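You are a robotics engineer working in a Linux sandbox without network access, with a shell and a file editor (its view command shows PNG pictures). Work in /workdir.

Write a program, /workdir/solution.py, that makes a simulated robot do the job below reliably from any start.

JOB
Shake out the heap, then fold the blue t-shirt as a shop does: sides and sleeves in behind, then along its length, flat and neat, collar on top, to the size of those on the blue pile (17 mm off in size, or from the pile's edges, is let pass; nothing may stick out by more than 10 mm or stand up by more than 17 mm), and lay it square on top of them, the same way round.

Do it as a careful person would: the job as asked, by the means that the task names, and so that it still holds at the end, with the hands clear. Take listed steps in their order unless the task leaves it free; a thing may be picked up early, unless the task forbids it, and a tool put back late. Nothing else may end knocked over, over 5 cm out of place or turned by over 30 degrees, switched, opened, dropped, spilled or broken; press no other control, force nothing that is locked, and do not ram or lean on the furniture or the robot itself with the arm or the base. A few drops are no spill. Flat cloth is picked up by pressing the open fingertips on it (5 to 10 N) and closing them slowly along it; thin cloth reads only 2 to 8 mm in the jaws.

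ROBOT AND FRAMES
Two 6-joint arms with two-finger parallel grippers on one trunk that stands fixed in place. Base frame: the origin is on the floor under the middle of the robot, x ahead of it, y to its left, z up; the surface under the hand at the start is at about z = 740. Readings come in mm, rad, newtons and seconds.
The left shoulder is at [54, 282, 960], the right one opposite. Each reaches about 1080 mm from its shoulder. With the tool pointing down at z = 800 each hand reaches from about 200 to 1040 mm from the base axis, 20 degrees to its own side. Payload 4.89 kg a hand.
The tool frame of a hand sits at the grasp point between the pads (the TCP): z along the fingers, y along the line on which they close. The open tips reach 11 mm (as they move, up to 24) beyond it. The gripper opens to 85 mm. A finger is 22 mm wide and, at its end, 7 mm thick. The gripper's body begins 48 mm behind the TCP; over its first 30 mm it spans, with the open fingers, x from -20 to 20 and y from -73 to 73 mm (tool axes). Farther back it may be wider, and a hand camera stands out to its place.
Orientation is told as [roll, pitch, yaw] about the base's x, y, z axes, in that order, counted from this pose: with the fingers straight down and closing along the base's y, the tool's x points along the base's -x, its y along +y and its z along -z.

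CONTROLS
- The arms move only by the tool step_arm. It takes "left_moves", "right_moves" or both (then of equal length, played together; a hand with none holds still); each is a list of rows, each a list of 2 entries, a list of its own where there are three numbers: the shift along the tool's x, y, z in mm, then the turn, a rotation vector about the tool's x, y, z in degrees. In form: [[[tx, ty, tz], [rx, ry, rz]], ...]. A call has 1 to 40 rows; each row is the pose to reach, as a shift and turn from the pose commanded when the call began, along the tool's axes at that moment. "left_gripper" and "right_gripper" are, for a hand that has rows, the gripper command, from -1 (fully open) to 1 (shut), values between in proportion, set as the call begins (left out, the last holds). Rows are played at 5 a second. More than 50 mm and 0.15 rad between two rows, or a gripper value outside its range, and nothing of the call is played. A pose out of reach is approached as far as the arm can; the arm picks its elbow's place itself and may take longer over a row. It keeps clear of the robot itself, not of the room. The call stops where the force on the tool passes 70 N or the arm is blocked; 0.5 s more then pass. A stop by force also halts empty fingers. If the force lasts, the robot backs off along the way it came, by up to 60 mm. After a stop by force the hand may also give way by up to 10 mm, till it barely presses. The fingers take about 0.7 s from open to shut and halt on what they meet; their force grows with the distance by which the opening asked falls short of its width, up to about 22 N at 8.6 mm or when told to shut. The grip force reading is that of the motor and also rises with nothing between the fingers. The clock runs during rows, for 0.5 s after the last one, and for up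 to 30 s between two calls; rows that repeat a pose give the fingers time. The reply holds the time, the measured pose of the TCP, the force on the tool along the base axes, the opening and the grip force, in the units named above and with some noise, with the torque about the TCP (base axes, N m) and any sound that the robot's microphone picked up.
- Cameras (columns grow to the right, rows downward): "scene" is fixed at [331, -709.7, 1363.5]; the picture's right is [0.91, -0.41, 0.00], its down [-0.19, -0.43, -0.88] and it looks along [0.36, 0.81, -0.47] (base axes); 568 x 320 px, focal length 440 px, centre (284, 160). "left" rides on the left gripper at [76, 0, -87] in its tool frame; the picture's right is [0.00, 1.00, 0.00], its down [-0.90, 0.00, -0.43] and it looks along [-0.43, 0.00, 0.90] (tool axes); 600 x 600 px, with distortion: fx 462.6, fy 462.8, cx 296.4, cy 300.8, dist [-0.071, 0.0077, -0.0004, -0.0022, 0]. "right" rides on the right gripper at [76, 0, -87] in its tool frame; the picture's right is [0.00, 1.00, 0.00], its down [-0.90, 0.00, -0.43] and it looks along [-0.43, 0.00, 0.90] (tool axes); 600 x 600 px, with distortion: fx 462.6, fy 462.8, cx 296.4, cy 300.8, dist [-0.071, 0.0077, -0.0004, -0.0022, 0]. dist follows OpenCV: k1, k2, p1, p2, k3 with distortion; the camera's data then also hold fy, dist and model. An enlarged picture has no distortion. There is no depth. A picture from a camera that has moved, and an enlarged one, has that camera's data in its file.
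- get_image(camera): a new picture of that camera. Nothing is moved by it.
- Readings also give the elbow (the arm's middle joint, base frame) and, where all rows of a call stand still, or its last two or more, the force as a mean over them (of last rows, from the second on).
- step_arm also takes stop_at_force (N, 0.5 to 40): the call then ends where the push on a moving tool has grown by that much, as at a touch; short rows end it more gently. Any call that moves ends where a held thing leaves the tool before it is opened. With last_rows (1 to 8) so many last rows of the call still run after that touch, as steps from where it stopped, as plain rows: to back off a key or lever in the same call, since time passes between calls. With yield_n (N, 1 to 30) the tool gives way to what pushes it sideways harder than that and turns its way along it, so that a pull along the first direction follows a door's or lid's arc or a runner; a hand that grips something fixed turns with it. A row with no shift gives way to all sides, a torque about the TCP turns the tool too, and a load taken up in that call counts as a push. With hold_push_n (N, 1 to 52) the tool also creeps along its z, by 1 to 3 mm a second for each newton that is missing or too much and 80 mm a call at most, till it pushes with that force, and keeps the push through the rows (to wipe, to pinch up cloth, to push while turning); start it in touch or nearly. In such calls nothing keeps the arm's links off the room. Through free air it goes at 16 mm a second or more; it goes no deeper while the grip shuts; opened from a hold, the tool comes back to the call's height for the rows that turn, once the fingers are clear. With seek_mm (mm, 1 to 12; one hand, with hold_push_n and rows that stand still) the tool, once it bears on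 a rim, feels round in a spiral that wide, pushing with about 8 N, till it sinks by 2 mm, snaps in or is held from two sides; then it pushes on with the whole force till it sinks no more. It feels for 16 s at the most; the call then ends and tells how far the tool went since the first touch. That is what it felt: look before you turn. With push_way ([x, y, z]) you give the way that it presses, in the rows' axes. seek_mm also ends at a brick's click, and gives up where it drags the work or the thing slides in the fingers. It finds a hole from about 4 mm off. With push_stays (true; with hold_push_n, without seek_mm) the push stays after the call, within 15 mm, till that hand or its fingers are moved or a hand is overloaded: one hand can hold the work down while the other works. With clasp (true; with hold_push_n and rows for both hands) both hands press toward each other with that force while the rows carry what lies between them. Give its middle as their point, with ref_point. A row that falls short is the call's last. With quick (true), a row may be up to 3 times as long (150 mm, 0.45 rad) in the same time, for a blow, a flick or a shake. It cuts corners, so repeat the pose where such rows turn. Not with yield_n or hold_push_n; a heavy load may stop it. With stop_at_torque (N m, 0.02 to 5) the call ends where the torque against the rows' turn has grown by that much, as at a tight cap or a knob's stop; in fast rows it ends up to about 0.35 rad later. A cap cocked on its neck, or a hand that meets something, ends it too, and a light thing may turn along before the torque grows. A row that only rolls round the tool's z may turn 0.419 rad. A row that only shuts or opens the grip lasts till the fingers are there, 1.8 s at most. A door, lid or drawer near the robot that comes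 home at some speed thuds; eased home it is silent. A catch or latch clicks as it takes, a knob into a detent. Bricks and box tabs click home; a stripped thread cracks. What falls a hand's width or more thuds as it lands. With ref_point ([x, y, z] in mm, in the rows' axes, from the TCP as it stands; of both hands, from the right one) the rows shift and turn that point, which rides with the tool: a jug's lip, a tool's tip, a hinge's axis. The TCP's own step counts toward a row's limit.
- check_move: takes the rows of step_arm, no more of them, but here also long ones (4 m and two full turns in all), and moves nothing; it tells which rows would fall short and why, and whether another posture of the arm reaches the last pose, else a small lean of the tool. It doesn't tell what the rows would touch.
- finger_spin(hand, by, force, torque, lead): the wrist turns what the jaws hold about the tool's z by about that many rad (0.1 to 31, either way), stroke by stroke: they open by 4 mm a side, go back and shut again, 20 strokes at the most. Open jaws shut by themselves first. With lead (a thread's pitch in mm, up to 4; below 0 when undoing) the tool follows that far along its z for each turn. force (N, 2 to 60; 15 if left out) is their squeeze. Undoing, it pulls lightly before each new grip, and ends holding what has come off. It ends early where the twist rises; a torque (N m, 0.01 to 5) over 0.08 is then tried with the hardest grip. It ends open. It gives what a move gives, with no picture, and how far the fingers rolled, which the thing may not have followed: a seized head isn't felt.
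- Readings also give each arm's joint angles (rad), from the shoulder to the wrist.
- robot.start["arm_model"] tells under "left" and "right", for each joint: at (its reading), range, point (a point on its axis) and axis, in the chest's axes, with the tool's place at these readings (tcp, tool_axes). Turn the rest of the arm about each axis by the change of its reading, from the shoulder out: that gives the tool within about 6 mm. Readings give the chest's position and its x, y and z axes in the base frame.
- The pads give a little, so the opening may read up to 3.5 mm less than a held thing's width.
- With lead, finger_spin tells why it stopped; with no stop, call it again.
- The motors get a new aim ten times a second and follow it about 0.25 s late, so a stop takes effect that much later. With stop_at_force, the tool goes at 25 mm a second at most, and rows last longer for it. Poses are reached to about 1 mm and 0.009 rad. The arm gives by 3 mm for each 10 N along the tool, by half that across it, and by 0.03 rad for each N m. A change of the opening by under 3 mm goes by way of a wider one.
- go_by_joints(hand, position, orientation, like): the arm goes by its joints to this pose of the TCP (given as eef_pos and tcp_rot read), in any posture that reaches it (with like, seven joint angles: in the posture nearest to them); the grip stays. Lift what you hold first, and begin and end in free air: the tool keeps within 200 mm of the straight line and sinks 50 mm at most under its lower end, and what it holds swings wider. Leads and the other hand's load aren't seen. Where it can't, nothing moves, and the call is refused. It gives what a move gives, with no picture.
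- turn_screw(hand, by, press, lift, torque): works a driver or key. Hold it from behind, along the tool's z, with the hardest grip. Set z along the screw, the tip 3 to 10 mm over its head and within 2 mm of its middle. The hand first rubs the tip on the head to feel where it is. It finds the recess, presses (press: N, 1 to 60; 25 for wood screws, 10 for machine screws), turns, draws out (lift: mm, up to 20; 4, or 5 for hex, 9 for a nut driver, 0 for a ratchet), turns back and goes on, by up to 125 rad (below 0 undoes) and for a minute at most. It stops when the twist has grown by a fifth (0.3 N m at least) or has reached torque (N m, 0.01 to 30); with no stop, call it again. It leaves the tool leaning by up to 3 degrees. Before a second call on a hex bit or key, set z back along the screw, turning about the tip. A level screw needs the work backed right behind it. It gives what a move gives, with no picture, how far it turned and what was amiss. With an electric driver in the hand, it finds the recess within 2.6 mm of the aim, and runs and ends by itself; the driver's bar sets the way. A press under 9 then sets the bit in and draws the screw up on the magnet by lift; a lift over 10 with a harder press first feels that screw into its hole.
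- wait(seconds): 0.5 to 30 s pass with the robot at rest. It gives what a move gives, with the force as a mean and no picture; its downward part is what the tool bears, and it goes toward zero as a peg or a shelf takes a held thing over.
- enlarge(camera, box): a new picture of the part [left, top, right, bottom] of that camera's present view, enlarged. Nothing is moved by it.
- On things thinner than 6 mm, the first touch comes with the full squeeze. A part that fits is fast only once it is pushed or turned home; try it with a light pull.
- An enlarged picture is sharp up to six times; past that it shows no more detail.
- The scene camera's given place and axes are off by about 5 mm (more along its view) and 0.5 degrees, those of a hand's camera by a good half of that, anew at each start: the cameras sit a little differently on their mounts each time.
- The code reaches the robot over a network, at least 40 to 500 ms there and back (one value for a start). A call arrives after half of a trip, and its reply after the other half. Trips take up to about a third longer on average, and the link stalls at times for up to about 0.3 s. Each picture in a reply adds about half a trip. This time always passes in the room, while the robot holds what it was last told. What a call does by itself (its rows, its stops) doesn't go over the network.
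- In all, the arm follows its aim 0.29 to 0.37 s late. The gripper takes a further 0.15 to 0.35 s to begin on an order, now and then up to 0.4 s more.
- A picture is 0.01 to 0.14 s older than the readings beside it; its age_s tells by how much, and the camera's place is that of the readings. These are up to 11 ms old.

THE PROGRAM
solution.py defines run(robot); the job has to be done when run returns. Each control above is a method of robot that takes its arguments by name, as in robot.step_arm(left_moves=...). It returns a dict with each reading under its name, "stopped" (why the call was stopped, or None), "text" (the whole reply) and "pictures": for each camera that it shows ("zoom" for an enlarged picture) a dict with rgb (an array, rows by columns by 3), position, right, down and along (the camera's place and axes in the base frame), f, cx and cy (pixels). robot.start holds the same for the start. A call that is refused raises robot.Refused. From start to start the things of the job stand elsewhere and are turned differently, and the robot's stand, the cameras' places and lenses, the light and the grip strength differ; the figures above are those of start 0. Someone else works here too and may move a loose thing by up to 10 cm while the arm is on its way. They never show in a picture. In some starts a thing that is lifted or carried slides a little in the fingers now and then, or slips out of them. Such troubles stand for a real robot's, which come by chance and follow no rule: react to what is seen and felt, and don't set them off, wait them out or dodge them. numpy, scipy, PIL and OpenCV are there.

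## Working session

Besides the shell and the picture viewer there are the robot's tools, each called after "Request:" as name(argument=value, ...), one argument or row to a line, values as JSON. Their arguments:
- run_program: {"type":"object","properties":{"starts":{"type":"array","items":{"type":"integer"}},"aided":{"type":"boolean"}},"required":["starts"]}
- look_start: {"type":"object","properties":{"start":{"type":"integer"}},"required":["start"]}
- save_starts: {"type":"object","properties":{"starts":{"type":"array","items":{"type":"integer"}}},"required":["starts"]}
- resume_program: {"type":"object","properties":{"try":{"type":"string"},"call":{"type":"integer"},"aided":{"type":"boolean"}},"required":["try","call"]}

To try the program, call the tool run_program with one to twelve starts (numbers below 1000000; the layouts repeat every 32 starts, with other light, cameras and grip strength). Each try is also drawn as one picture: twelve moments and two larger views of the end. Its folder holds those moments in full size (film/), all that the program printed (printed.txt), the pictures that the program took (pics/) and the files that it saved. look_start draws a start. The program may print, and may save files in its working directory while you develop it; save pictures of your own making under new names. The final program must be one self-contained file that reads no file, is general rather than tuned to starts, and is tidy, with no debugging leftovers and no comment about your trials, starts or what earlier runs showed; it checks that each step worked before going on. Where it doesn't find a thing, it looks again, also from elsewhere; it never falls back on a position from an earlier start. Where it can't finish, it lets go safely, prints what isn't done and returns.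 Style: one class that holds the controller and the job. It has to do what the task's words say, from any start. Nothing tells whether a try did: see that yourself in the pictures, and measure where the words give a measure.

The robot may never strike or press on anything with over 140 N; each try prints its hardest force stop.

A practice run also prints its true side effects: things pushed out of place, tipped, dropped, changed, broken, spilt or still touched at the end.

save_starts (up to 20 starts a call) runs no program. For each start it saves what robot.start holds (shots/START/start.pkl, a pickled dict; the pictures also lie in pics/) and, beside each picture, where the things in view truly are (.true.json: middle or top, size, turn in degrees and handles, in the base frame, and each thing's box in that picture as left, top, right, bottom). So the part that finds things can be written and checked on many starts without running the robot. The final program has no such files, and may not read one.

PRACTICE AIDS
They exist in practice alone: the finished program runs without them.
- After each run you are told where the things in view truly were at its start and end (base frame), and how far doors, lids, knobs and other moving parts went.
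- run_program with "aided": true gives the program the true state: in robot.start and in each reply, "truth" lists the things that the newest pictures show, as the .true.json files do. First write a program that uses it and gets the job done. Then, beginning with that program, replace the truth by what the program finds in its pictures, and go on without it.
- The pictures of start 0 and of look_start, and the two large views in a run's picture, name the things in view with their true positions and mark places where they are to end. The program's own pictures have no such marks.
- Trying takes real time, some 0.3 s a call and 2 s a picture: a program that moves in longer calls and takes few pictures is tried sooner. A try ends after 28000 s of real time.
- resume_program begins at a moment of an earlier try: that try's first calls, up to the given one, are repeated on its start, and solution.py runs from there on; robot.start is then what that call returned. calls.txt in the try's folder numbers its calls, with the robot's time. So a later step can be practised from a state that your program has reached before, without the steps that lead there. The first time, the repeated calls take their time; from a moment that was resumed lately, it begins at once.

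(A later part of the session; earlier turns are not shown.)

View /workdir/view/m.png

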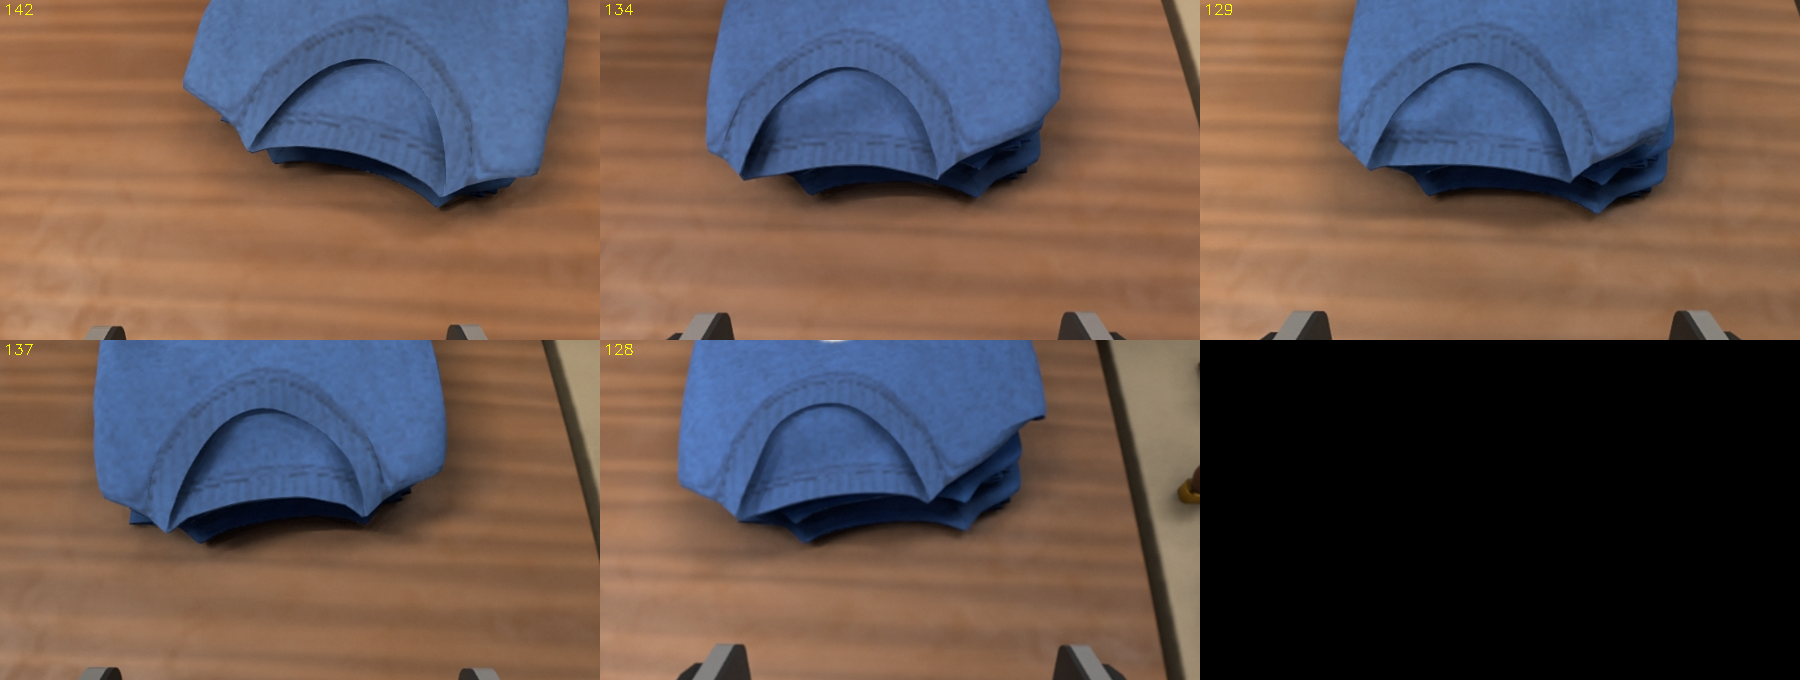

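```bash
cd /workdir; cp dev/main.py dev/main_v7.py; sed -n 1,420p dev/main.py
```

```text
"""Shake out a t-shirt, fold it as a shop does and lay it on the pile.

Lengths are in mm, angles in rad. A hand's pose is [x, y, z, yaw, lean x, lean y]: the place of
the fingertips, the turn about the vertical, and the way and angle by which the tips point off it.
A frame is (origin, axis) on the table; the shirt's runs from the middle of the hem to the neck.
"""
from itertools import permutations

import cv2
import numpy as np
from scipy.spatial import cKDTree
from scipy.spatial.transform import Rotation

HANDS = ("left", "right")
SIDE = {"left": 1.0, "right": -1.0}
OTHER = {"left": "right", "right": "left"}
DOWN = np.diag([-1.0, 1.0, -1.0])
TIP = 24.0
TABLE = 740.0
MAP_ORIGIN, MAP_SHAPE = np.array([100.0, -1100.0]), (1000, 1900)

LENGTH, HALF_BODY = 425.0, 161.0
BODY = [(0, 0), (0, HALF_BODY), (235, HALF_BODY)]
SLEEVE = [(250, HALF_BODY), (238, 182), (316, 239), (368, 180), (381, HALF_BODY)]
YOKE = [(394, 130), (LENGTH, 56), (415, 28), (413, 0)]
CUFF = (305.0, 224.0)
PILE_LENGTH, PILE_WIDTH, PILE_HEIGHT = 222.0, 182.0, 41.0
LOGO_TO_MIDDLE, PRINT_TILT = (21.0, -2.0), 0.016

# A packet that hangs from its fold grows longer, and wider at the hem, so it is folded a little smaller.
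PACKET_LENGTH = 220.0
FOLD_LINE, STRIP_WIDTH = np.array([85.0, 95.0]), np.array([167.0, 186.0])
STATIONS = (0.0, 380.0)
LEEWAYS = (0, 1, 3, 6, 12)


def vec(*values):
    return np.array(values, float)


def unit(v):
    return np.asarray(v, float) / max(np.linalg.norm(v), 1e-9)


def heading(angle):
    return vec(np.cos(angle), np.sin(angle))


def bearing(v):
    return float(np.arctan2(v[1], v[0]))


def wrap(angle):
    return (angle + np.pi) % (2 * np.pi) - np.pi


def normal(v):
    return vec(-v[1], v[0])


def to_table(frame, points):
    return frame[0] + np.asarray(points, float) @ np.array([frame[1], normal(frame[1])])


def to_frame(frame, points):
    return (points - frame[0]) @ np.array([frame[1], normal(frame[1])]).T


def mirrored(half):
    return np.vstack([np.array(half, float), np.array(half, float)[::-1] * (1, -1)])


def dotted(corners, gap=8.0):
    corners = np.array(corners, float)
    return np.vstack([np.linspace(a, b, int(np.linalg.norm(b - a) / gap) + 1, endpoint=False)
                      for a, b in zip(corners, corners[1:])] + [corners[-1:]])


def disc(radius):
    return cv2.getStructuringElement(cv2.MORPH_ELLIPSE, (2 * radius + 1, 2 * radius + 1))


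def cells(points):
    return np.round(np.asarray(points) - MAP_ORIGIN).astype(np.int32)


def sample(grid, points):
    index = np.clip(cells(points), 0, np.array(MAP_SHAPE) - 1)
    return grid[index[..., 0], index[..., 1]]


def region(points):
    return cv2.fillPoly(np.zeros(MAP_SHAPE, np.uint8), [np.ascontiguousarray(cells(points)[:, ::-1])], 1) > 0


def outlines(mask, least):
    mask = cv2.morphologyEx(mask.astype(np.uint8), cv2.MORPH_OPEN, disc(1))
    found = sorted(cv2.findContours(mask, cv2.RETR_EXTERNAL, cv2.CHAIN_APPROX_NONE)[0], key=cv2.contourArea)
    return [c[:, 0, ::-1] + MAP_ORIGIN for c in found[::-1] if cv2.contourArea(c) > least]


def pose(xy, height, yaw=0.0, lean=(0.0, 0.0)):
    return vec(xy[0], xy[1], TABLE + height, yaw, lean[0], lean[1])


def shifted(q, xy=(0.0, 0.0), height=0.0):
    return q + vec(xy[0], xy[1], height, 0, 0, 0)


def splay(span):
    """By how much two hands that far apart lean away from each other."""
    return float(np.interp(span, (140, 190), (0.15, 0)))


def axes(q):
    return cv2.Rodrigues(vec(q[5], -q[4], 0))[0] @ cv2.Rodrigues(vec(0, 0, q[3]))[0] @ DOWN


def tcp(q):
    return q[:3] - TIP * axes(q)[:, 2]


class ShirtFolder:
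    def __init__(self, robot):
        self.robot = robot
        self.state = robot.start
        self.base = {h: vec(*robot.start["chest position"]) + robot.start["arm_model"][h]["point"][0]
                     if "arm_model" in robot.start else vec(60, 420 * SIDE[h], 960) for h in HANDS}
        self.aim = {h: self.measured(h) for h in HANDS}
        self.random = np.random.default_rng(0)
        self.wood = self.pile = self.room = None
        self.known, self.blocked = np.zeros(MAP_SHAPE, bool), np.zeros(MAP_SHAPE, bool)
        self.seen_at = self.laid_in = None
        self.leeway = 0.0

    # ---------------------------------------------------------------- arms

    def measured(self, hand):
        frame = Rotation.from_euler("xyz", self.state[hand + "_tcp_rot"]).as_matrix() @ DOWN
        z = frame[:, 2]
        lean = unit(z[:2]) * np.arccos(np.clip(-z[2], -1, 1))
        upright = Rotation.from_rotvec([-lean[1], lean[0], 0]).as_matrix() @ frame
        joints = self.state[hand + "_joint angles"]
        about = SIDE[hand] * (joints[6] - joints[0])
        yaw = about + wrap(bearing(-upright[:2, 0]) - about)
        return vec(*(vec(*self.state[hand + "_eef_pos"]) + TIP * z), yaw, *lean)

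    def azimuth(self, hand, xy):
        """Direction of the arm's plane when its wrist is over that point."""
        d = vec(*xy[:2]) - self.base[hand][:2]
        return bearing(d) + SIDE[hand] * np.arcsin(min(1.0, 134 / np.linalg.norm(d)))

    def wrist(self, hand, q):
        """The two wrist joints in this pose, and the arm's outward and inward directions."""
        z = axes(q)[:, 2]
        outer = q[:3] - (242 + TIP) * z
        out = heading(self.azimuth(hand, outer))
        x, y = normal(out)
        inner = outer - 100 * unit(vec(-z[2] * y, z[2] * x, z[0] * y - z[1] * x))
        return outer, inner, vec(*out, 0), -SIDE[hand] * vec(x, y, 0)

    def stretch(self, hand, q):
        """Distance from shoulder to wrist in this pose; the arm is straight at 817."""
        _, inner, out, _ = self.wrist(hand, q)
        return float(np.hypot((inner - self.base[hand]) @ out, inner[2] - self.base[hand][2]))

    def upper_arm(self, hand, q):
        """Points along the shoulder and the upper arm in this pose."""
        _, inner, out, inward = self.wrist(hand, q)
        base, far = self.base[hand], self.stretch(hand, q)
        rise = np.arctan2(inner[2] - base[2], (inner - base) @ out) + np.arccos(min(1.0, (far ** 2 + 26961) / (850 * far)))
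        shoulder = base + 150 * inward
        return np.vstack([base, np.linspace(shoulder, shoulder + 425 * (np.cos(rise) * out + vec(0, 0, np.sin(rise))), 10)])

    def reachable(self, hand, q, other=None, way=None, spare=18.0):
        """The pose, leaned (along way, if given) till it is within reach and clear of the robot itself."""
        q, base = q.copy(), self.base[hand][:2]
        arm = self.upper_arm(OTHER[hand], self.parked(OTHER[hand]) if other is None else other)
        for _ in range(60):
            outer, inner, _, inward = self.wrist(hand, q)
            body = np.vstack([np.linspace(q[:3], outer, 7)[2:], inner, inner - 127 * inward, q[:3] + axes(q) @ vec(55, 0, -114)])
            gaps = (body[:, None] - arm).reshape(-1, 3)
            gap = gaps[np.linalg.norm(gaps, axis=1).argmin()]
            cramped = np.linalg.norm(outer[:2] - base) < np.interp(q[2] - TABLE, (40, 120), (284, 250)) + spare
            push = unit(q[:2] - base) * (float(self.stretch(hand, q) > 803 - spare) - cramped)
            push = push - unit(gap[:2]) * (np.linalg.norm(gap) < 175 + spare / 2)
            if not push.any() or np.linalg.norm(q[4:]) > 1.15:
                break
            q[4:] += 0.02 * (unit(push) if way is None else way * np.sign(way @ push))
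        return q

    def eased(self, poses, spare=18.0):
        alone = {h: self.reachable(h, q, spare=spare) for h, q in poses.items()}
        return {h: self.reachable(h, q, alone.get(OTHER[h], self.aim[OTHER[h]]), spare=spare) for h, q in alone.items()}

    def play(self, paths, grip=None, **options):
        """Plays rows of poses; False where the arms did not get through."""
        for first in range(0, len(next(iter(paths.values()))), 40):
            call = dict(options)
            for hand, path in paths.items():
                origin, frame = tcp(self.aim[hand]), axes(self.aim[hand])
                call[hand + "_moves"] = [[(frame.T @ (tcp(q) - origin)).tolist(),
                                          Rotation.from_matrix(frame.T @ axes(q)).as_rotvec(degrees=True).tolist()]
                                         for q in path[first:first + 40]]
                if grip is not None:
                    call[hand + "_gripper"] = float(np.clip(1 - grip / 42.5, -1, 1))
            self.state = self.robot.step_arm(**call)
            goal = {h: path[first:first + 40][-1].copy() for h, path in paths.items()}
            pressing = "hold_push_n" in options
            short = not pressing and any(np.linalg.norm(goal[h][:3] - self.measured(h)[:3]) > 15 for h in paths)
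            short = short or bool(self.state["stopped"])
            for hand in paths:
                self.aim[hand] = self.measured(hand) if short or pressing or "measured one" in self.state["text"] else goal[hand]
            self.heard(short)  #DBG
            if short:
                return False
        return True

    def between(self, ways, step):
        """Rows from the present aims through the waypoints, for all hands in step."""
        paths = {h: [self.aim[h]] for h in ways}
        for i, pace in enumerate(np.broadcast_to(step, len(next(iter(ways.values()))))):
            legs = {h: (paths[h][-1], ways[h][i]) for h in ways}
            rows = max(max(np.linalg.norm(tcp(b) - tcp(a)) / pace, (abs(b[3] - a[3]) + np.linalg.norm(b[4:] - a[4:])) / 0.14)
                       for a, b in legs.values())
            for hand, (a, b) in legs.items():
                paths[hand] += list(np.linspace(a, b, max(1, int(np.ceil(rows - 1e-6))) + 1)[1:])
        return {h: path[1:] for h, path in paths.items()}

    def move(self, stages, step=46.0, grip=None, rest=0, **options):
        """stages: one {hand: pose} after the other. Where an arm falls short, it goes on with more lean."""
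        hands = list(stages[0])
        paths = self.between({h: [stage[h] for stage in stages] for h in hands}, step)
        rows = [dict(zip(hands, row)) for row in zip(*paths.values())]
        for spare in (0, 40):
            eased = [self.eased(row, spare) for row in rows]
            paths = self.between({h: [row[h] for row in eased] for h in hands}, 48.0)
            if self.play({h: path + path[-1:] * rest for h, path in paths.items()}, grip, **options):
                return True
            if self.state["stopped"]:
                break
            rows = rows[np.argmin([sum(np.linalg.norm(row[h][:3] - self.aim[h][:3]) for h in hands) for row in rows]):]
        return False

    def stay(self, hands, rows, grip=None, **options):
        return self.play({h: [self.aim[h]] * rows for h in hands}, grip, **options)

    def offset(self, hands, xy=(0.0, 0.0), height=0.0):
        return {h: shifted(self.aim[h], xy, height) for h in hands}

    def holding(self, hands=HANDS):
        return [h for h in hands if 0.8 < self.state[h + "_grip_width"] < 25]

    def parked(self, hand, aside=False):
        return pose((380, 820 * SIDE[hand]) if aside else (430, 500 * SIDE[hand]), 400)

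    def grasp_pose(self, hand, xy, closing, prefer, partner=None, slack=0.0, height=0.0, lean=(0.0, 0.0)):
        """Fingertips on that point, closing about along that line, with fingers and camera clear of other things."""
        other = None if partner is None else self.reachable(OTHER[hand], pose(partner, 0))
        options = []
        for off in np.linspace(-slack, slack, 1 + 2 * int(np.ceil(slack / 0.3))):
            line = heading(bearing(closing) + off)
            fingers = to_table((xy, line), mirrored([(-25, 11), (25, 11)]))
            off_pile = (np.abs(to_frame(self.pile, fingers)) - vec(PILE_LENGTH, PILE_WIDTH) / 2).max(1).min()
            room = min(sample(self.room, fingers).min(), off_pile - 25) if height < PILE_HEIGHT else np.inf
            for yaw in bearing(line) + np.pi * np.arange(-2.5, 3):
                if abs(yaw - self.azimuth(hand, xy)) > 2.75 or room < -3:
                    continue
                q = self.reachable(hand, pose(xy, height, yaw, lean), other, normal(line), 8.0)
                tilt = np.linalg.norm(q[4:])
                q[2] += 11 * np.sin(tilt)
                camera = q[:3] + axes(q) @ vec(100, 0, -99)
                if tilt < 0.85 and camera[2] - TABLE > (18 if sample(self.room, camera[:2]) > 20 else 52):
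                    options.append((abs(yaw - prefer) + abs(off) + 2 * tilt + max(0, 12 - room) / 15, q))
        return min(options, key=lambda option: option[0])[1] if options else None

    def grasp_poses(self, points, closings, slack, height=0.0):
        """For the left and the right hand, in that order, cameras outward; None if one of them has no pose."""
        across = unit(points[0] - points[1])
        lean = splay(np.linalg.norm(points[0] - points[1])) * across
        poses = {h: self.grasp_pose(h, p, closing, bearing(across) - (1 + SIDE[h]) * np.pi / 2, partner, slack, height, -SIDE[h] * lean)
                 for h, p, closing, partner in zip(HANDS, points, closings, points[::-1])}
        return None if any(q is None for q in poses.values()) else poses

    def nearest_hand(self, *points):
        return min(HANDS, key=lambda h: max(np.linalg.norm(p - self.base[h][:2]) for p in points))

    # ---------------------------------------------------------------- eyes

    @staticmethod
    def project(pic, points):
        d = points - np.float32(pic["position"])
        depth = np.maximum(d @ np.float32(pic["along"]), 1e-3)
        x, y = d @ np.float32(pic["right"]) / depth, d @ np.float32(pic["down"]) / depth
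        k1, k2, p1, p2, _ = map(float, pic.get("dist", np.zeros(5)))
        r2 = np.minimum(x * x + y * y, 1.5)
        gain = 1 + k1 * r2 + k2 * r2 * r2
        u = x * gain + 2 * p1 * x * y + p2 * (r2 + 2 * x * x)
        v = y * gain + p1 * (r2 + 2 * y * y) + 2 * p2 * x * y
        return np.float32(pic["cx"] + pic["f"] * u), np.float32(pic["cy"] + pic.get("fy", pic["f"]) * v)

    def top_view(self, pic, height, fingers_open=True):
        """The picture on the plane at that height, a millimetre a cell; black where it shows nothing."""
        x, y = np.indices(MAP_SHAPE, np.float32) + np.float32(MAP_ORIGIN)[:, None, None]
        u, v = self.project(pic, np.stack([x, y, np.full_like(x, TABLE + height)], -1))
        clear = np.ones(pic["rgb"].shape[:2], np.uint8)
        finger = np.array([(0, 460), (84, 366), (150, 366), (162, 440), (125, 600), (0, 600)])
        cv2.fillPoly(clear, [finger, finger * (-1, 1) + (596, 0)], 0)
        clear[350:] *= fingers_open
        clear[[0, -1]] = clear[:, [0, -1]] = 0
        return cv2.remap(np.maximum(pic["rgb"], 1), u, v, cv2.INTER_LINEAR) * cv2.remap(clear, u, v, cv2.INTER_NEAREST)[..., None]

    @staticmethod
    def is_blue(view):
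        r, g, b = np.moveaxis(view.astype(np.float32), -1, 0)
        return (b > 1.15 * r + 3) & (b > 1.04 * g)

    @staticmethod
    def tint(view):
        r, g, b = np.moveaxis(np.log(cv2.blur(view, (3, 3)).astype(np.float32) + 4), -1, 0)
        return np.stack([r - g, g - b], -1)

    def is_wood(self, view):
        redder, yellower = np.moveaxis(self.tint(view) - self.wood, -1, 0)
        return (np.abs(redder + yellower) < 0.42) & (np.abs(redder - yellower) < 0.17) & (view[..., 0] > 0)

    def is_print(self, view, inside):
        """The white of the print, within a stretch of blue cloth."""
        red = view[..., 0].astype(np.float32)
        inside = cv2.erode(inside.astype(np.uint8), disc(5)) > 0
        return inside & (red > 1.45 * np.median(red[inside]) + 35) if inside.any() else inside

    def view_pose(self, hand, xy, distance):
        """Camera over the point; from aslant where the arm does not reach so far."""
        ray, lean = vec(-0.23, 0, 0.973), vec(-0.23, 0)
        for _ in range(60):
            q = pose(xy, 0, 0, lean)
            q[:3] -= axes(q) @ (distance * ray + vec(76, 0, -87 - TIP))
            if self.stretch(hand, q) < 785:
                break
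            lean = lean + 0.02 * unit(vec(*xy) - self.base[hand][:2])
        return q

    def picture(self, hand):
        return self.robot.get_image(camera=hand)["pictures"][hand]

    def look(self, xy, distance, hand=None):
        hand = hand or self.nearest_hand(vec(*xy) - (0, 150))
        goal = {h: self.view_pose(h, xy, distance) if h == hand else self.parked(h) for h in HANDS}
        if not self.move([goal], grip=85, rest=1):
            self.move([self.offset(HANDS, height=40), {h: self.parked(h) for h in HANDS}, goal], grip=85, rest=1)
        return self.picture(hand)

    def pile_in(self, view):
        """Frames (middle, toward the collar) of the folded, printed shirts in a top view."""
        found = []
        for outline in outlines(self.is_blue(view), 20000):
            white = cv2.morphologyEx(self.is_print(view, region(outline)).astype(np.uint8), cv2.MORPH_CLOSE, disc(1))
            points = np.argwhere(white) + MAP_ORIGIN
            if len(points) < 3000:
                continue
            cover = cv2.filter2D(white.astype(np.float32), -1, disc(27).astype(np.float32))
            logo = vec(*np.unravel_index(cover.argmax(), MAP_SHAPE)) + MAP_ORIGIN
            for _ in range(3):
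                logo = points[np.linalg.norm(points - logo, axis=1) < 30].mean(0)
            reach = np.linalg.norm(points - logo, axis=1)
            words = points[(reach > 31) & (reach < 95)]
            if len(words) < 1500:
                continue
            across = np.linalg.eigh(np.cov(words.T))[1][:, 0]
            axis = heading(bearing(across * np.sign(across @ (logo - words.mean(0)))) - PRINT_TILT)
            frame = (to_table((logo, axis), LOGO_TO_MIDDLE), axis)
            rim = dotted(mirrored([(-135, 0), (-135, 115), (135, 115), (135, 0)]))
            if sample(self.is_blue(view), to_table(frame, rim)).mean() < 0.45:
                found.append(frame)
        return found

    def pile_cover(self, pic, height, margin):
        """What the pile hides of the plane at that height."""
        corners = to_table(self.pile, mirrored([(-112 - margin, 93 + margin), (122 + margin, 93 + margin)]))
        eye = vec(*pic["position"])
        cast = eye[:2] + (corners - eye[:2]) * (eye[2] - TABLE - height) / (eye[2] - TABLE - PILE_HEIGHT)
        return region(cv2.convexHull(np.float32(np.vstack([corners, cast])))[:, 0])

    def chart(self, pic, view, height):
        """Enters what the view shows in the map of the free table; gives the outlines of loose blue cloth."""
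        cloth = outlines(self.is_blue(view) & ~self.pile_cover(pic, height, 6), 4000)
        light = cv2.GaussianBlur(np.log(view.astype(np.float32) + 8), (0, 0), 2)
        edges = np.hypot(cv2.Sobel(light, -1, 1, 0), cv2.Sobel(light, -1, 0, 1)).max(-1) > 0.22
        parts = cv2.connectedComponents(np.uint8(edges | ~self.is_wood(view)))[1]
        seen = cv2.erode(np.uint8(view[..., 0] > 0), disc(8)) > 0
        self.known |= seen
        for outline in cloth:
            seen &= cv2.dilate(np.uint8(region(outline)), disc(22)) == 0
        self.blocked[seen] = ((parts > 0) & (np.bincount(parts.ravel())[parts] > 500))[seen]
        free = self.known & ~self.blocked & ~region(to_table(self.pile, mirrored([(-112, 95), (122, 95)])))
        parts = cv2.connectedComponents(cv2.morphologyEx(np.uint8(free), cv2.MORPH_OPEN, disc(12)))[1]
        free = np.uint8(parts == np.bincount(parts[parts > 0], minlength=2).argmax())
        self.room = cv2.distanceTransform(free, cv2.DIST_L2, 5) - cv2.distanceTransform(1 - free, cv2.DIST_L2, 5)
        return cloth

    def on_table(self, cloth):
        return next((outline for outline in cloth if sample(self.room, outline).max() > -60), None)

    def survey(self, spots):
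        """Finds the pile, the shirt and the free part of the table."""
        self.move([{h: self.view_pose(h, xy, 720) for h, xy in zip(HANDS, spots)}], grip=85, rest=1)
        pics = [self.picture(h) for h in HANDS]
        piles = [(np.linalg.norm(frame[0] - pic["position"][:2]), frame)
                 for pic in pics for frame in self.pile_in(self.top_view(pic, PILE_HEIGHT - 3))]
        if not piles:
            return False
        self.pile = min(piles, key=lambda pile: pile[0])[1]
        views = [self.top_view(pic, 4) for pic in pics]
        around = to_table(self.pile, dotted(mirrored([(-140, 0), (-140, 135), (160, 135), (160, 0)]), 3))
        self.wood = np.median(np.vstack([sample(self.tint(view), around)[sample(view[..., 0], around) > 0] for view in views]), 0)
        self.blocked[:] = self.known[:] = False
        cloth = [outline for pic, view in zip(pics, views) for outline in self.chart(pic, view, 4)]
        shirt = self.on_table(sorted(cloth, key=len, reverse=True))
        self.seen_at = None if shirt is None else shirt.mean(0)
```

```bash
cd /workdir; sed -n 420,820p dev/main.py
```

```text
        self.seen_at = None if shirt is None else shirt.mean(0)
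        self.show_survey(views, self.room > 0)  #DBG
        return True

    def find_shirt(self, distance=650, height=4):
        """Top view and outline of the whole shirt."""
        for attempt in range(6):
            if self.seen_at is None:
                self.find_pile()
                continue
            pic = self.look(self.seen_at, distance)
            view = self.top_view(pic, height)
            on_pile = sample(view, to_table(self.pile, dotted(mirrored([(-85, 0), (-85, 70), (75, 70), (75, 0)]))))
            if self.is_wood(on_pile[None]).mean() > 0.15 and attempt < 3:
                self.find_pile()
                continue
            outline = self.on_table(self.chart(pic, view, height))
            if outline is None:
                self.seen_at = None
                continue
            unseen = cv2.dilate(np.uint8(view[..., 0] == 0), disc(3))
            self.seen_at = (outline.min(0) + outline.max(0)) / 2
            self.show_view(view, outline)  #DBG
            if sample(unseen, outline).sum() < 15 or attempt > 2:
                return view, outline
            distance = min(distance + 90, 760)
        raise RuntimeError("the shirt is not to be seen on the table")

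    def find_pile(self):
        for spots in (((490, 250), (490, -400)), ((560, 450), (560, -100)), ((640, 50), (600, -600))):
            if self.survey(spots):
                return
        raise RuntimeError("the blue pile is not to be seen")

    # ---------------------------------------------------------------- where to lay the shirt

    def best_frame(self, shape, holds, about):
        """The frame in which the shape lies clear of all things and the hands reach their holds (u, v, reach)."""
        origins = np.argwhere(self.room[::8, ::8] > -12) * 8 + MAP_ORIGIN
        origins = origins[origins[:, 0] < 850]
        rim = dotted(shape, 35)
        best = (np.inf, None)
        for angle in np.radians(np.arange(-24, 25, 4)):
            turned = (vec(0, 0), heading(about + angle))
            clear = sample(self.room, origins[:, None] + to_table(turned, np.vstack([rim, (rim[::3] + rim.mean(0)) / 2])))
            cost = 2 * np.maximum(-clear.min(1), 0) + 0.4 * (np.maximum(35 - clear, 0) ** 2).mean(1) + 16 * abs(angle)
            for u, v, reach in holds:
                ends = sorted(to_table(turned, [(u, v), (u, -v)]), key=lambda p: -p[1])
                for hand, end in zip(HANDS, ends):
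                    own, other = (np.linalg.norm(origins + end - self.base[h][:2], axis=1) for h in (hand, OTHER[hand]))
                    cost += (np.maximum(own - reach, 0) / 40) ** 2 + np.maximum(own - reach - 115, 0)
                    cost += (np.maximum(340 - other, 0) / 35) ** 2 + (np.maximum(260 - own, 0) / 30) ** 2
            frame, cost = (origins[cost.argmin()], turned[1]), cost.min()
            for u, v, _ in holds * int(cost < best[0]):
                ends = sorted(to_table(frame, [(u, v), (u, -v)]), key=lambda p: -p[1])
                cost += 15 * max(q[4:] @ q[4:] for q in self.abreast(np.mean(ends, 0), frame[1], v, 0).values())
            if cost < best[0]:
                best = (cost, frame)
        return best[1]

    def folding_spot(self):
        """Where the open shirt has room, its collar toward the robot."""
        shirt = mirrored([(-24, 0), (-24, HALF_BODY), (225, HALF_BODY), (238, 195), (285, 245), (325, 255), (390, 130), (404, 56), (404, 0)])
        return self.best_frame(shirt, [(5, 68, 880), (395, 68, 880), (385, 145, 880), (-30, 145, 920)], np.pi)

    def passing_spot(self):
        """Where the shirt can be laid by its hem, to be taken by its shoulders next."""
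        shirt = mirrored([(5, 0), (5, HALF_BODY), (235, HALF_BODY), (270, 205), (350, 205), (390, 130), (404, 56), (404, 0)])
        return self.best_frame(shirt, [(30, 145, 900), (385, 145, 880), (450, 145, 900)], np.pi)

    def open_spot(self):
        """Where there is room for the shirt held by its cuffs, which end at u = 355."""
        return self.best_frame(mirrored([(20, 0), (20, 185), (260, 200), (300, 262), (380, 262), (380, 0)]),
                               [(355, 230, 880), (50, 145, 880)], 0.0)

    # ---------------------------------------------------------------- the shirt's shape

    @staticmethod
    def settle(tree, frame, model):
        """Moves the frame till the model's points lie on the outline; gives their distances too."""
        for within in np.geomspace(40, 6, 25):
            points = to_table(frame, model)
            gaps, index = tree.query(points)
            weight = 1 / (1 + (gaps / within) ** 2) ** 2
            here, there = np.average(points, 0, weight), np.average(tree.data[index], 0, weight)
            a, b = points - here, tree.data[index] - there
            angle = np.arctan2(weight @ (a[:, 0] * b[:, 1] - a[:, 1] * b[:, 0]), weight @ (a * b).sum(1))
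            frame = (to_table((there, heading(angle)), frame[0] - here), heading(bearing(frame[1]) + angle))
        return frame, tree.query(to_table(frame, model))[0]

    def recognise(self, outline):
        """("flat", frame) for a shirt lying open, ("hem", frame) if just its hem end does, else (None, None)."""
        tree, inside = cKDTree(outline), region(outline)
        hem_end = dotted(mirrored([(0, 0), (0, HALF_BODY), (110, HALF_BODY)])[[2, 1, 4, 3]])
        sides = np.vstack([dotted(BODY[1:]), dotted(BODY[1:]) * (1, -1)])
        hem, yoke = dotted([(0, -150), (0, 150)]), dotted(mirrored(YOKE))
        corners = cv2.approxPolyDP(np.float32(outline), 9, True)[:, 0].astype(float)
        flats, hems = [(0, None)], [(0, None)]
        for skip in (1, 2, 3):
            for a, b in zip(corners, np.roll(corners, -skip, 0)):
                if not 150 < np.linalg.norm(b - a) < 350:
                    continue
                axis = normal(unit(b - a))
                axis *= np.sign(axis @ (outline.mean(0) - a))
                cut = to_table((a, axis), dotted([(60, -400), (60, 400)], 2))
                cut = cut[sample(inside, cut)]
                if len(cut) < 130:
                    continue
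                frame, gaps = self.settle(tree, (cut.mean(0) - 60 * axis, axis), hem_end)
                beside = sample(inside, to_table(frame, mirrored([(20, 190), (50, 190), (80, 190)])))
                hems.append(((gaps < 9).mean() - beside.mean(), frame))
                frame, gaps = self.settle(tree, frame, np.vstack([sides, hem, yoke]))
                flats.append((min((gaps[:len(sides)] < 10).mean(), (gaps[-len(yoke):] < 14).mean() + 0.15,
                                  (gaps[len(sides):-len(yoke)] < 35).mean()), frame))
        flat, hem = max(flats, key=lambda f: f[0]), max(hems, key=lambda f: f[0])
        self.note("fit", flat[0], hem[0])  #DBG
        return ("flat", flat[1]) if flat[0] > 0.75 else ("hem", hem[1]) if hem[0] > 0.78 else (None, None)

    def find_yoke(self, outline, guess):
        """The shirt's frame as its collar and shoulders alone give it, if they lie about where guessed."""
        tree, yoke = cKDTree(outline), dotted(mirrored(YOKE), 5)
        best = (0.7, None)
        for shift in (-90, -60, -30, 0, 30):
            frame, gaps = self.settle(tree, (to_table(guess, (shift, 0)), guess[1]), yoke)
            score = (gaps[np.abs(yoke[:, 1]) < 85] < 8).mean()
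            u, v = to_frame(guess, to_table(frame, (LENGTH, 0)))
            if score > best[0] and -110 < u - LENGTH < 55 and abs(v) < 50 and frame[1] @ guess[1] > 0.95:
                best = (score, frame)
        self.note("yoke", best[0], best[1] and to_frame(guess, to_table(best[1], (LENGTH, 0))), best[1] and np.degrees(wrap(bearing(best[1][1]) - bearing(guess[1]))))  #DBG
        return best[1]

    @staticmethod
    def edge(outline, frame, v, upper, band=8):
        """How far along the frame the outline begins (or, if upper, ends) on the line at v."""
        u, side = to_frame(frame, outline).T
        u = u[np.abs(side - v) < band]
        if not len(u):
            return np.nan
        return np.median(u[u > u.max() - band * 2]) if upper else np.median(u[u < u.min() + band * 2])

    def border(self, outline, frame, side, last):
        """That side's edge as a line: its v at the STATIONS, and how far the cloth strays from it."""
        u = np.arange(20.0, last, 12.0)
        v = np.nan_to_num([self.edge(outline, (frame[0], normal(frame[1])), -station, side > 0, 6) for station in u])
        line = np.polyfit(u, v, 1)
        return np.polyval(line, STATIONS), np.abs(v - np.polyval(line, u)).max()

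    def centred(self, outline, frame, last):
        """The frame midway between both side edges, the widths at the STATIONS, and how far the edges stray."""
        (first, stray), (second, other_stray) = (self.border(outline, frame, side, last) for side in (1, -1))
        near, far = to_table(frame, np.stack([STATIONS, (first + second) / 2], 1))
        return (near, unit(far - near)), first - second, max(stray, other_stray)

    @staticmethod
    def cuff(outline, frame, side):
        """The outermost point of that sleeve: u, and its distance from the middle."""
        local = to_frame(frame, outline) * (1, side)
        return local[(local[:, 1] - 1000 * (np.abs(local[:, 0] - 295) > 75)).argmax()]

    def flaws(self, outline, frame):
        """The area that shows of the smaller sleeve, and by how much the hem or the sides are out of line."""
        u, v = to_frame(frame, outline).T
        inside = to_frame(frame, np.argwhere(region(outline)) + MAP_ORIGIN)
        areas = [np.sum(side * inside[:, 1] > HALF_BODY + 4) for side in (1, -1)]
        reach = [np.max(side * v[(u > 255) & (u < 365)], initial=0) for side in (1, -1)]  #DBG
        hem = [self.edge(outline, frame, line, False) for line in range(-145, 146, 29)]
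        sides = np.abs(v[(u > 20) & (u < 215)]) - HALF_BODY
        yoke = [self.edge(outline, frame, line, True) for line in (-130, -95, -56, 0, 56, 95, 130)]  #DBG
        self.note("sleeves", areas, reach, "hem", np.round(hem), "sides", sides.min(), sides.max(), "yoke", np.round(yoke))  #DBG
        return min(areas), max(np.nan_to_num(np.abs(hem), nan=99).max(), np.abs(sides).max())

    @staticmethod
    def within(outline, tip):
        """The place to pinch that point of the outline."""
        inside = np.argwhere(region(outline)) + MAP_ORIGIN
        return tip + 13 * unit(inside[np.linalg.norm(inside - tip, axis=1) < 25].mean(0) - tip)

    @staticmethod
    def tips(outline):
        """Corners that stick out: (place to pinch, way into the cloth, sharpness)."""
        inside = np.argwhere(region(outline)[::2, ::2]) * 2 + MAP_ORIGIN
        points = outline[::3]
        near = cKDTree(inside).query_ball_point(points, 32)
        sharp = 0.5 - np.array([len(n) for n in near]) * 4 / (np.pi * 32 ** 2)
        found = []
        for i in np.argsort(-sharp):
            if sharp[i] > 0.08 and all(np.linalg.norm(points[i] - tip[0]) > 45 for tip in found):
                inward = unit(inside[near[i]].mean(0) - points[i])
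                found.append((points[i] + 14 * inward, inward, sharp[i]))
        return found

    # ---------------------------------------------------------------- handling cloth

    def still_there(self, hand, view, height):
        """Whether what lies under the hovering hand is as it was in that top view."""
        now = self.top_view(self.picture(hand), height, fingers_open=False)
        near = region(self.aim[hand][:2] + [50 * heading(a) for a in np.arange(0, 6.2, 0.4)])
        gone, come = ((self.is_blue(a) & self.is_wood(b))[near].mean() for a, b in ((view, now), (now, view)))
        self.note("changed", hand, gone, come)  #DBG
        return gone < 0.25 and come < 0.4

    def close_on_cloth(self, hands, inward):
        """Presses the open fingertips down and shuts them; a jaw that does not bite hard is shut anew.

        The finger that rests on the cloth drags it along as it shuts. Sliding inward first gives it that much slack.
        """
        for _ in range(4):
            self.stay(hands, 2, hold_push_n=6)
            if all(self.state[h + "_ft_force"][2] > 2.5 for h in hands):
                break
        if inward is not None:
            closing = {h: axes(self.aim[h])[:2, 1] for h in hands}
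            slide = {h: way * np.sign(way @ inward) * (self.state[h + "_grip_width"] / 2 - 1) for h, way in closing.items()}
            self.play({h: [shifted(self.aim[h], slide[h] * share) for share in (0.5, 1)] for h in hands}, hold_push_n=6)
            self.log("slid")  #DBG
        self.stay(hands, 1, grip=0, hold_push_n=6)
        self.log("pinched")  #DBG
        for _ in range(2):
            weak = [h for h in self.holding(hands) if self.state[h + "_finger_force"] < 12]
            if weak:
                self.stay(weak, 1, grip=max(self.state[h + "_grip_width"] for h in weak) + 3.5, hold_push_n=6)
                self.stay(weak, 1, grip=0, hold_push_n=6)
                self.log("pinched anew")  #DBG

    def pinch(self, targets, view, opening=36.0, aside=False, inward=None):
        """Takes the cloth at these poses, if it still lies there; lets go again unless every hand holds."""
        hands = list(targets)
        above = {h: shifted(targets[h], height=130) if h in targets else self.parked(h, aside) for h in HANDS}
        if aside:
            self.move([{h: self.parked(h, h not in targets) for h in HANDS}])
        if not self.move([above], grip=opening, rest=1):
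            return False
        if not all(self.still_there(h, view, q[2] - TABLE + 4) for h, q in targets.items()):
            return False
        empty = hands
        for wider in (0, 14):
            down = [{h: shifted(targets[h], height=z) for h in empty} for z in (52, 4)]
            if not self.move(down, step=[46, 12], grip=opening + wider):
                break
            self.close_on_cloth(empty, inward)
            empty = [h for h in hands if h not in self.holding()]
            if not empty:
                return True
        self.release(hands, opening)
        return False

    def release(self, hands, opening=36.0, onward=(0.0, 0.0)):
        """Opens the jaws, brushes the pinched edge flat in the way onward and draws the fingers out lengthwise."""
        self.stay(hands, 1, grip=opening)
        brushed = self.offset(hands, onward, 3)
        self.move([{h: shifted(q, height=up) - vec(*back * axes(q)[:, 2], 0, 0, 0) for h, q in brushed.items()}
                   for back, up in ((0, 0), (30, 0), (60, 45))], step=[10, 20, 46])

    def carry(self, stages, **options):
        """A move with cloth in the jaws; False if it was cut short or the cloth was lost."""
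        return self.move(stages, grip=0, **options) and len(self.holding(stages[0])) == len(stages[0])

    def shake(self, hands):
        low, high = self.offset(hands, height=-45), self.offset(hands, height=20)
        rows = {h: [high[h], low[h], high[h], low[h], self.aim[h], self.aim[h]] for h in hands}
        return self.play(rows, 0, quick=True) and len(self.holding(hands)) == len(hands)

    def abreast(self, middle, way, half, height):
        """Both hands side by side across that way, the jaws closing along it."""
        across = normal(way) * np.sign(way[0])
        poses = {}
        for hand in HANDS:
            xy, yaw = middle + SIDE[hand] * half * across, bearing(across) - np.pi / 2
            yaw = min((yaw + turn for turn in (-np.pi / 2, np.pi / 2)),
                      key=lambda a: abs(a - self.aim[hand][3]) + 10 * (abs(a - self.azimuth(hand, xy)) > 2.9))
            poses[hand] = pose(xy, height, yaw, -SIDE[hand] * splay(2 * half) * across)
        return self.eased(poses)

    def span(self):
        return float(np.linalg.norm(self.aim["left"][:2] - self.aim["right"][:2]))

    def hoist(self, hands, middle, height):
        """Lifts the cloth off the table, moving in over its middle so that it is not dragged."""
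        inward = middle - np.mean([self.aim[h][:2] for h in hands], 0)
        return [self.eased(self.offset(hands, inward * share, height * rise)) for share, rise in ((0.35, 0.35), (0.9, 0.85))]

    def tauten(self, most, slack):
        """Draws the hands apart till the cloth between them pulls, and gives a little back."""
        across = unit(self.aim["left"][:2] - self.aim["right"][:2])
        self.carry([{h: shifted(self.aim[h], SIDE[h] * across * max(1, most - self.span()) / 2) for h in HANDS}], stop_at_force=2.5)
        self.log(f"taut {self.span():.0f}")  #DBG
        return self.carry([{h: shifted(self.aim[h], -SIDE[h] * across * slack / 2) for h in HANDS}])

    def drape(self, end, way, hang, short=0.0):
        """Lays the cloth that hangs from both hands flat behind them; the hands stop that short of end.

        Its lower edge is let come to rest clear of the table, so that it lands trailing and is not tucked under.
        """
        half = self.span() / 2
        if not self.carry([self.abreast(end - way * (hang + 45), way, half, hang + 30)], rest=3):
            return False
        self.hanging()  #DBG
        stages = [self.abreast(end - way * (hang * (1 - share) - slack + 10), way, half, hang * (1 - share) + slack - 15)
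                  for share, slack in ((0.05, 22), (0.3, 28), (0.6, 26), (0.88, 14))]
        end = end - way * short
        free = sample(self.room, to_table((end, way), [(25, half), (25, -half)])).min() > 0
        if not self.carry(stages + [self.abreast(end, way, half, 10 if free or way[0] < 0 else 45)], step=[30, 40, 46, 46, 25]):
            return False
        self.log("laid")  #DBG
        self.release(HANDS)
        self.seen_at = end - way * hang / 2
        return True

    def put_down(self):
        """Lays whatever the hands still hold in a line over the free table, and opens them."""
        frame = self.open_spot()
        held = self.holding()
        self.log("put down")  #DBG
        self.seen_at, self.laid_in = to_table(frame, (190, 0)), None
        if len(held) == 2:
            half = self.span() / 2
            self.move([self.abreast(to_table(frame, (u, 0)), frame[1], half, z) for u, z in ((100, 300), (330, 15))], grip=0)
        elif held:
            hand, other = held[0], OTHER[held[0]]
            start, end = to_table(frame, [(200, -SIDE[hand] * 150), (200, SIDE[hand] * 215)])
            if self.stretch(hand, self.reachable(hand, pose(start, 540))) > 790:
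                start = to_table(frame, (200, 0))
            yaw = self.aim[hand][3]
            top = self.reachable(hand, shifted(self.aim[hand], height=TABLE + 540 - self.aim[hand][2]))
            self.move([{other: shifted(self.aim[other], height=60)}], grip=50)
            self.move([{hand: top, other: self.parked(other, aside=True)}])
            self.carry([{hand: self.reachable(hand, pose(start, 540, yaw))}])
            self.shake([hand])
            self.carry([{hand: self.reachable(hand, q)} for q in (pose(start, 490, yaw), pose(end, 25, yaw))])
        self.release(held or HANDS, 50)

    # ---------------------------------------------------------------- shaking out

    def open_by_points(self, view, outline, targets):
        """Takes the cloth at two places, draws it taut between them, shakes it and lays it down."""
        frame = self.open_spot()
        if not self.pinch(targets, view, 40):
            return
        self.laid_in = None
        top = self.abreast(to_table(frame, (100, 0)), frame[1], max(80.0, self.span() / 2 - 20), 520)
        done = self.carry(self.hoist(HANDS, outline.mean(0), 520) + [top])
        for _ in range(2):
            done = done and self.tauten(500, 20) and self.shake(HANDS)
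        if not (done and self.drape(to_table(frame, (355, 0)), frame[1], 325)):
            self.put_down()

    def open_by_tips(self, view, outline, vary):
        """Opens the shirt by two far corners of its outline."""
        tips, pairs = self.tips(outline), []
        for a, b in permutations(tips, 2):
            gap = a[0] - b[0]
            if np.linalg.norm(gap) > 160 and gap[1] > 0.45 * np.linalg.norm(gap):
                pairs.append((min(gap[1], 300) + 500 * (a[2] + b[2]) + vary * self.random.uniform(0, 150), a, b))
        for _, a, b in sorted(pairs, key=lambda pair: -pair[0]):
            targets = self.grasp_poses([a[0], b[0]], [normal(a[1]), normal(b[1])], 0.3)
            if targets:
                self.open_by_points(view, outline, targets)
                return True
        return False

    def open_by_cuffs(self, view, outline, frame):
        """Opens a shirt whose sleeves hang down along its sides."""
        u, v = to_frame(frame, outline).T
        cuffs = [outline[(side * v - 0.3 * u - 1000 * (np.abs(u - 285) > 45)).argmax()] for side in (1, -1)]
        places = sorted((self.within(outline, cuff) for cuff in cuffs), key=lambda p: -p[1])
        targets = self.grasp_poses(places, [frame[1]] * 2, 0.9) if abs(frame[1][0]) > 0.5 else None
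        if targets:
            self.open_by_points(view, outline, targets)
        return bool(targets)

    def open_by_corners(self, view, outline):
        """Opens the shirt by two square corners that have a straight edge as long as the hem between them."""
        tree = cKDTree(outline)
        for (a, into_a, sharp_a), (b, into_b, sharp_b) in permutations(self.tips(outline), 2):
            along = unit(a - b)
            square = min(sharp_a, sharp_b) > 0.14 and all(0.28 < c < 0.93 for c in (-into_a @ along, into_b @ along))
            straight = tree.query(dotted([a - 14 * into_a, b - 14 * into_b]))[0].max() < 17
            if along[1] > 0.3 and 248 < np.linalg.norm(a - b) < 305 and square and straight:
                targets = self.grasp_poses([a, b], [normal(along)] * 2, 0.9)
                if targets:
                    self.open_by_edge(view, outline, targets, self.passing_spot(), 6, short=25)
                    return True
        return False

    def open_by_one_tip(self, view, outline, height=0.0):
        """Takes one corner, shakes the cloth out from it and lays it in a line, that corner to the other side."""
        middle = outline.mean(0)
        for place, inward, _ in sorted(self.tips(outline), key=lambda tip: -tip[2] - self.random.uniform(0, 0.15)):
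            hand = "right" if place[1] > middle[1] else "left"
            target = self.grasp_pose(hand, place, normal(inward), 0.0, slack=1.2, height=height)
            if target is not None:
                if self.pinch({hand: target}, view, 40, aside=True):
                    self.carry(self.hoist([hand], middle, 540))
                    self.put_down()
                return
        raise RuntimeError("the shirt lies out of reach")

    def edge_poses(self, frame, places, inward, slack, height=0.0):
        """Grasp poses for two places of an edge across the frame; set deeper in the cloth where there is no room."""
        for deeper in (0, 18):
            points = to_table(frame, np.array(places) + (inward * deeper, 0))
```

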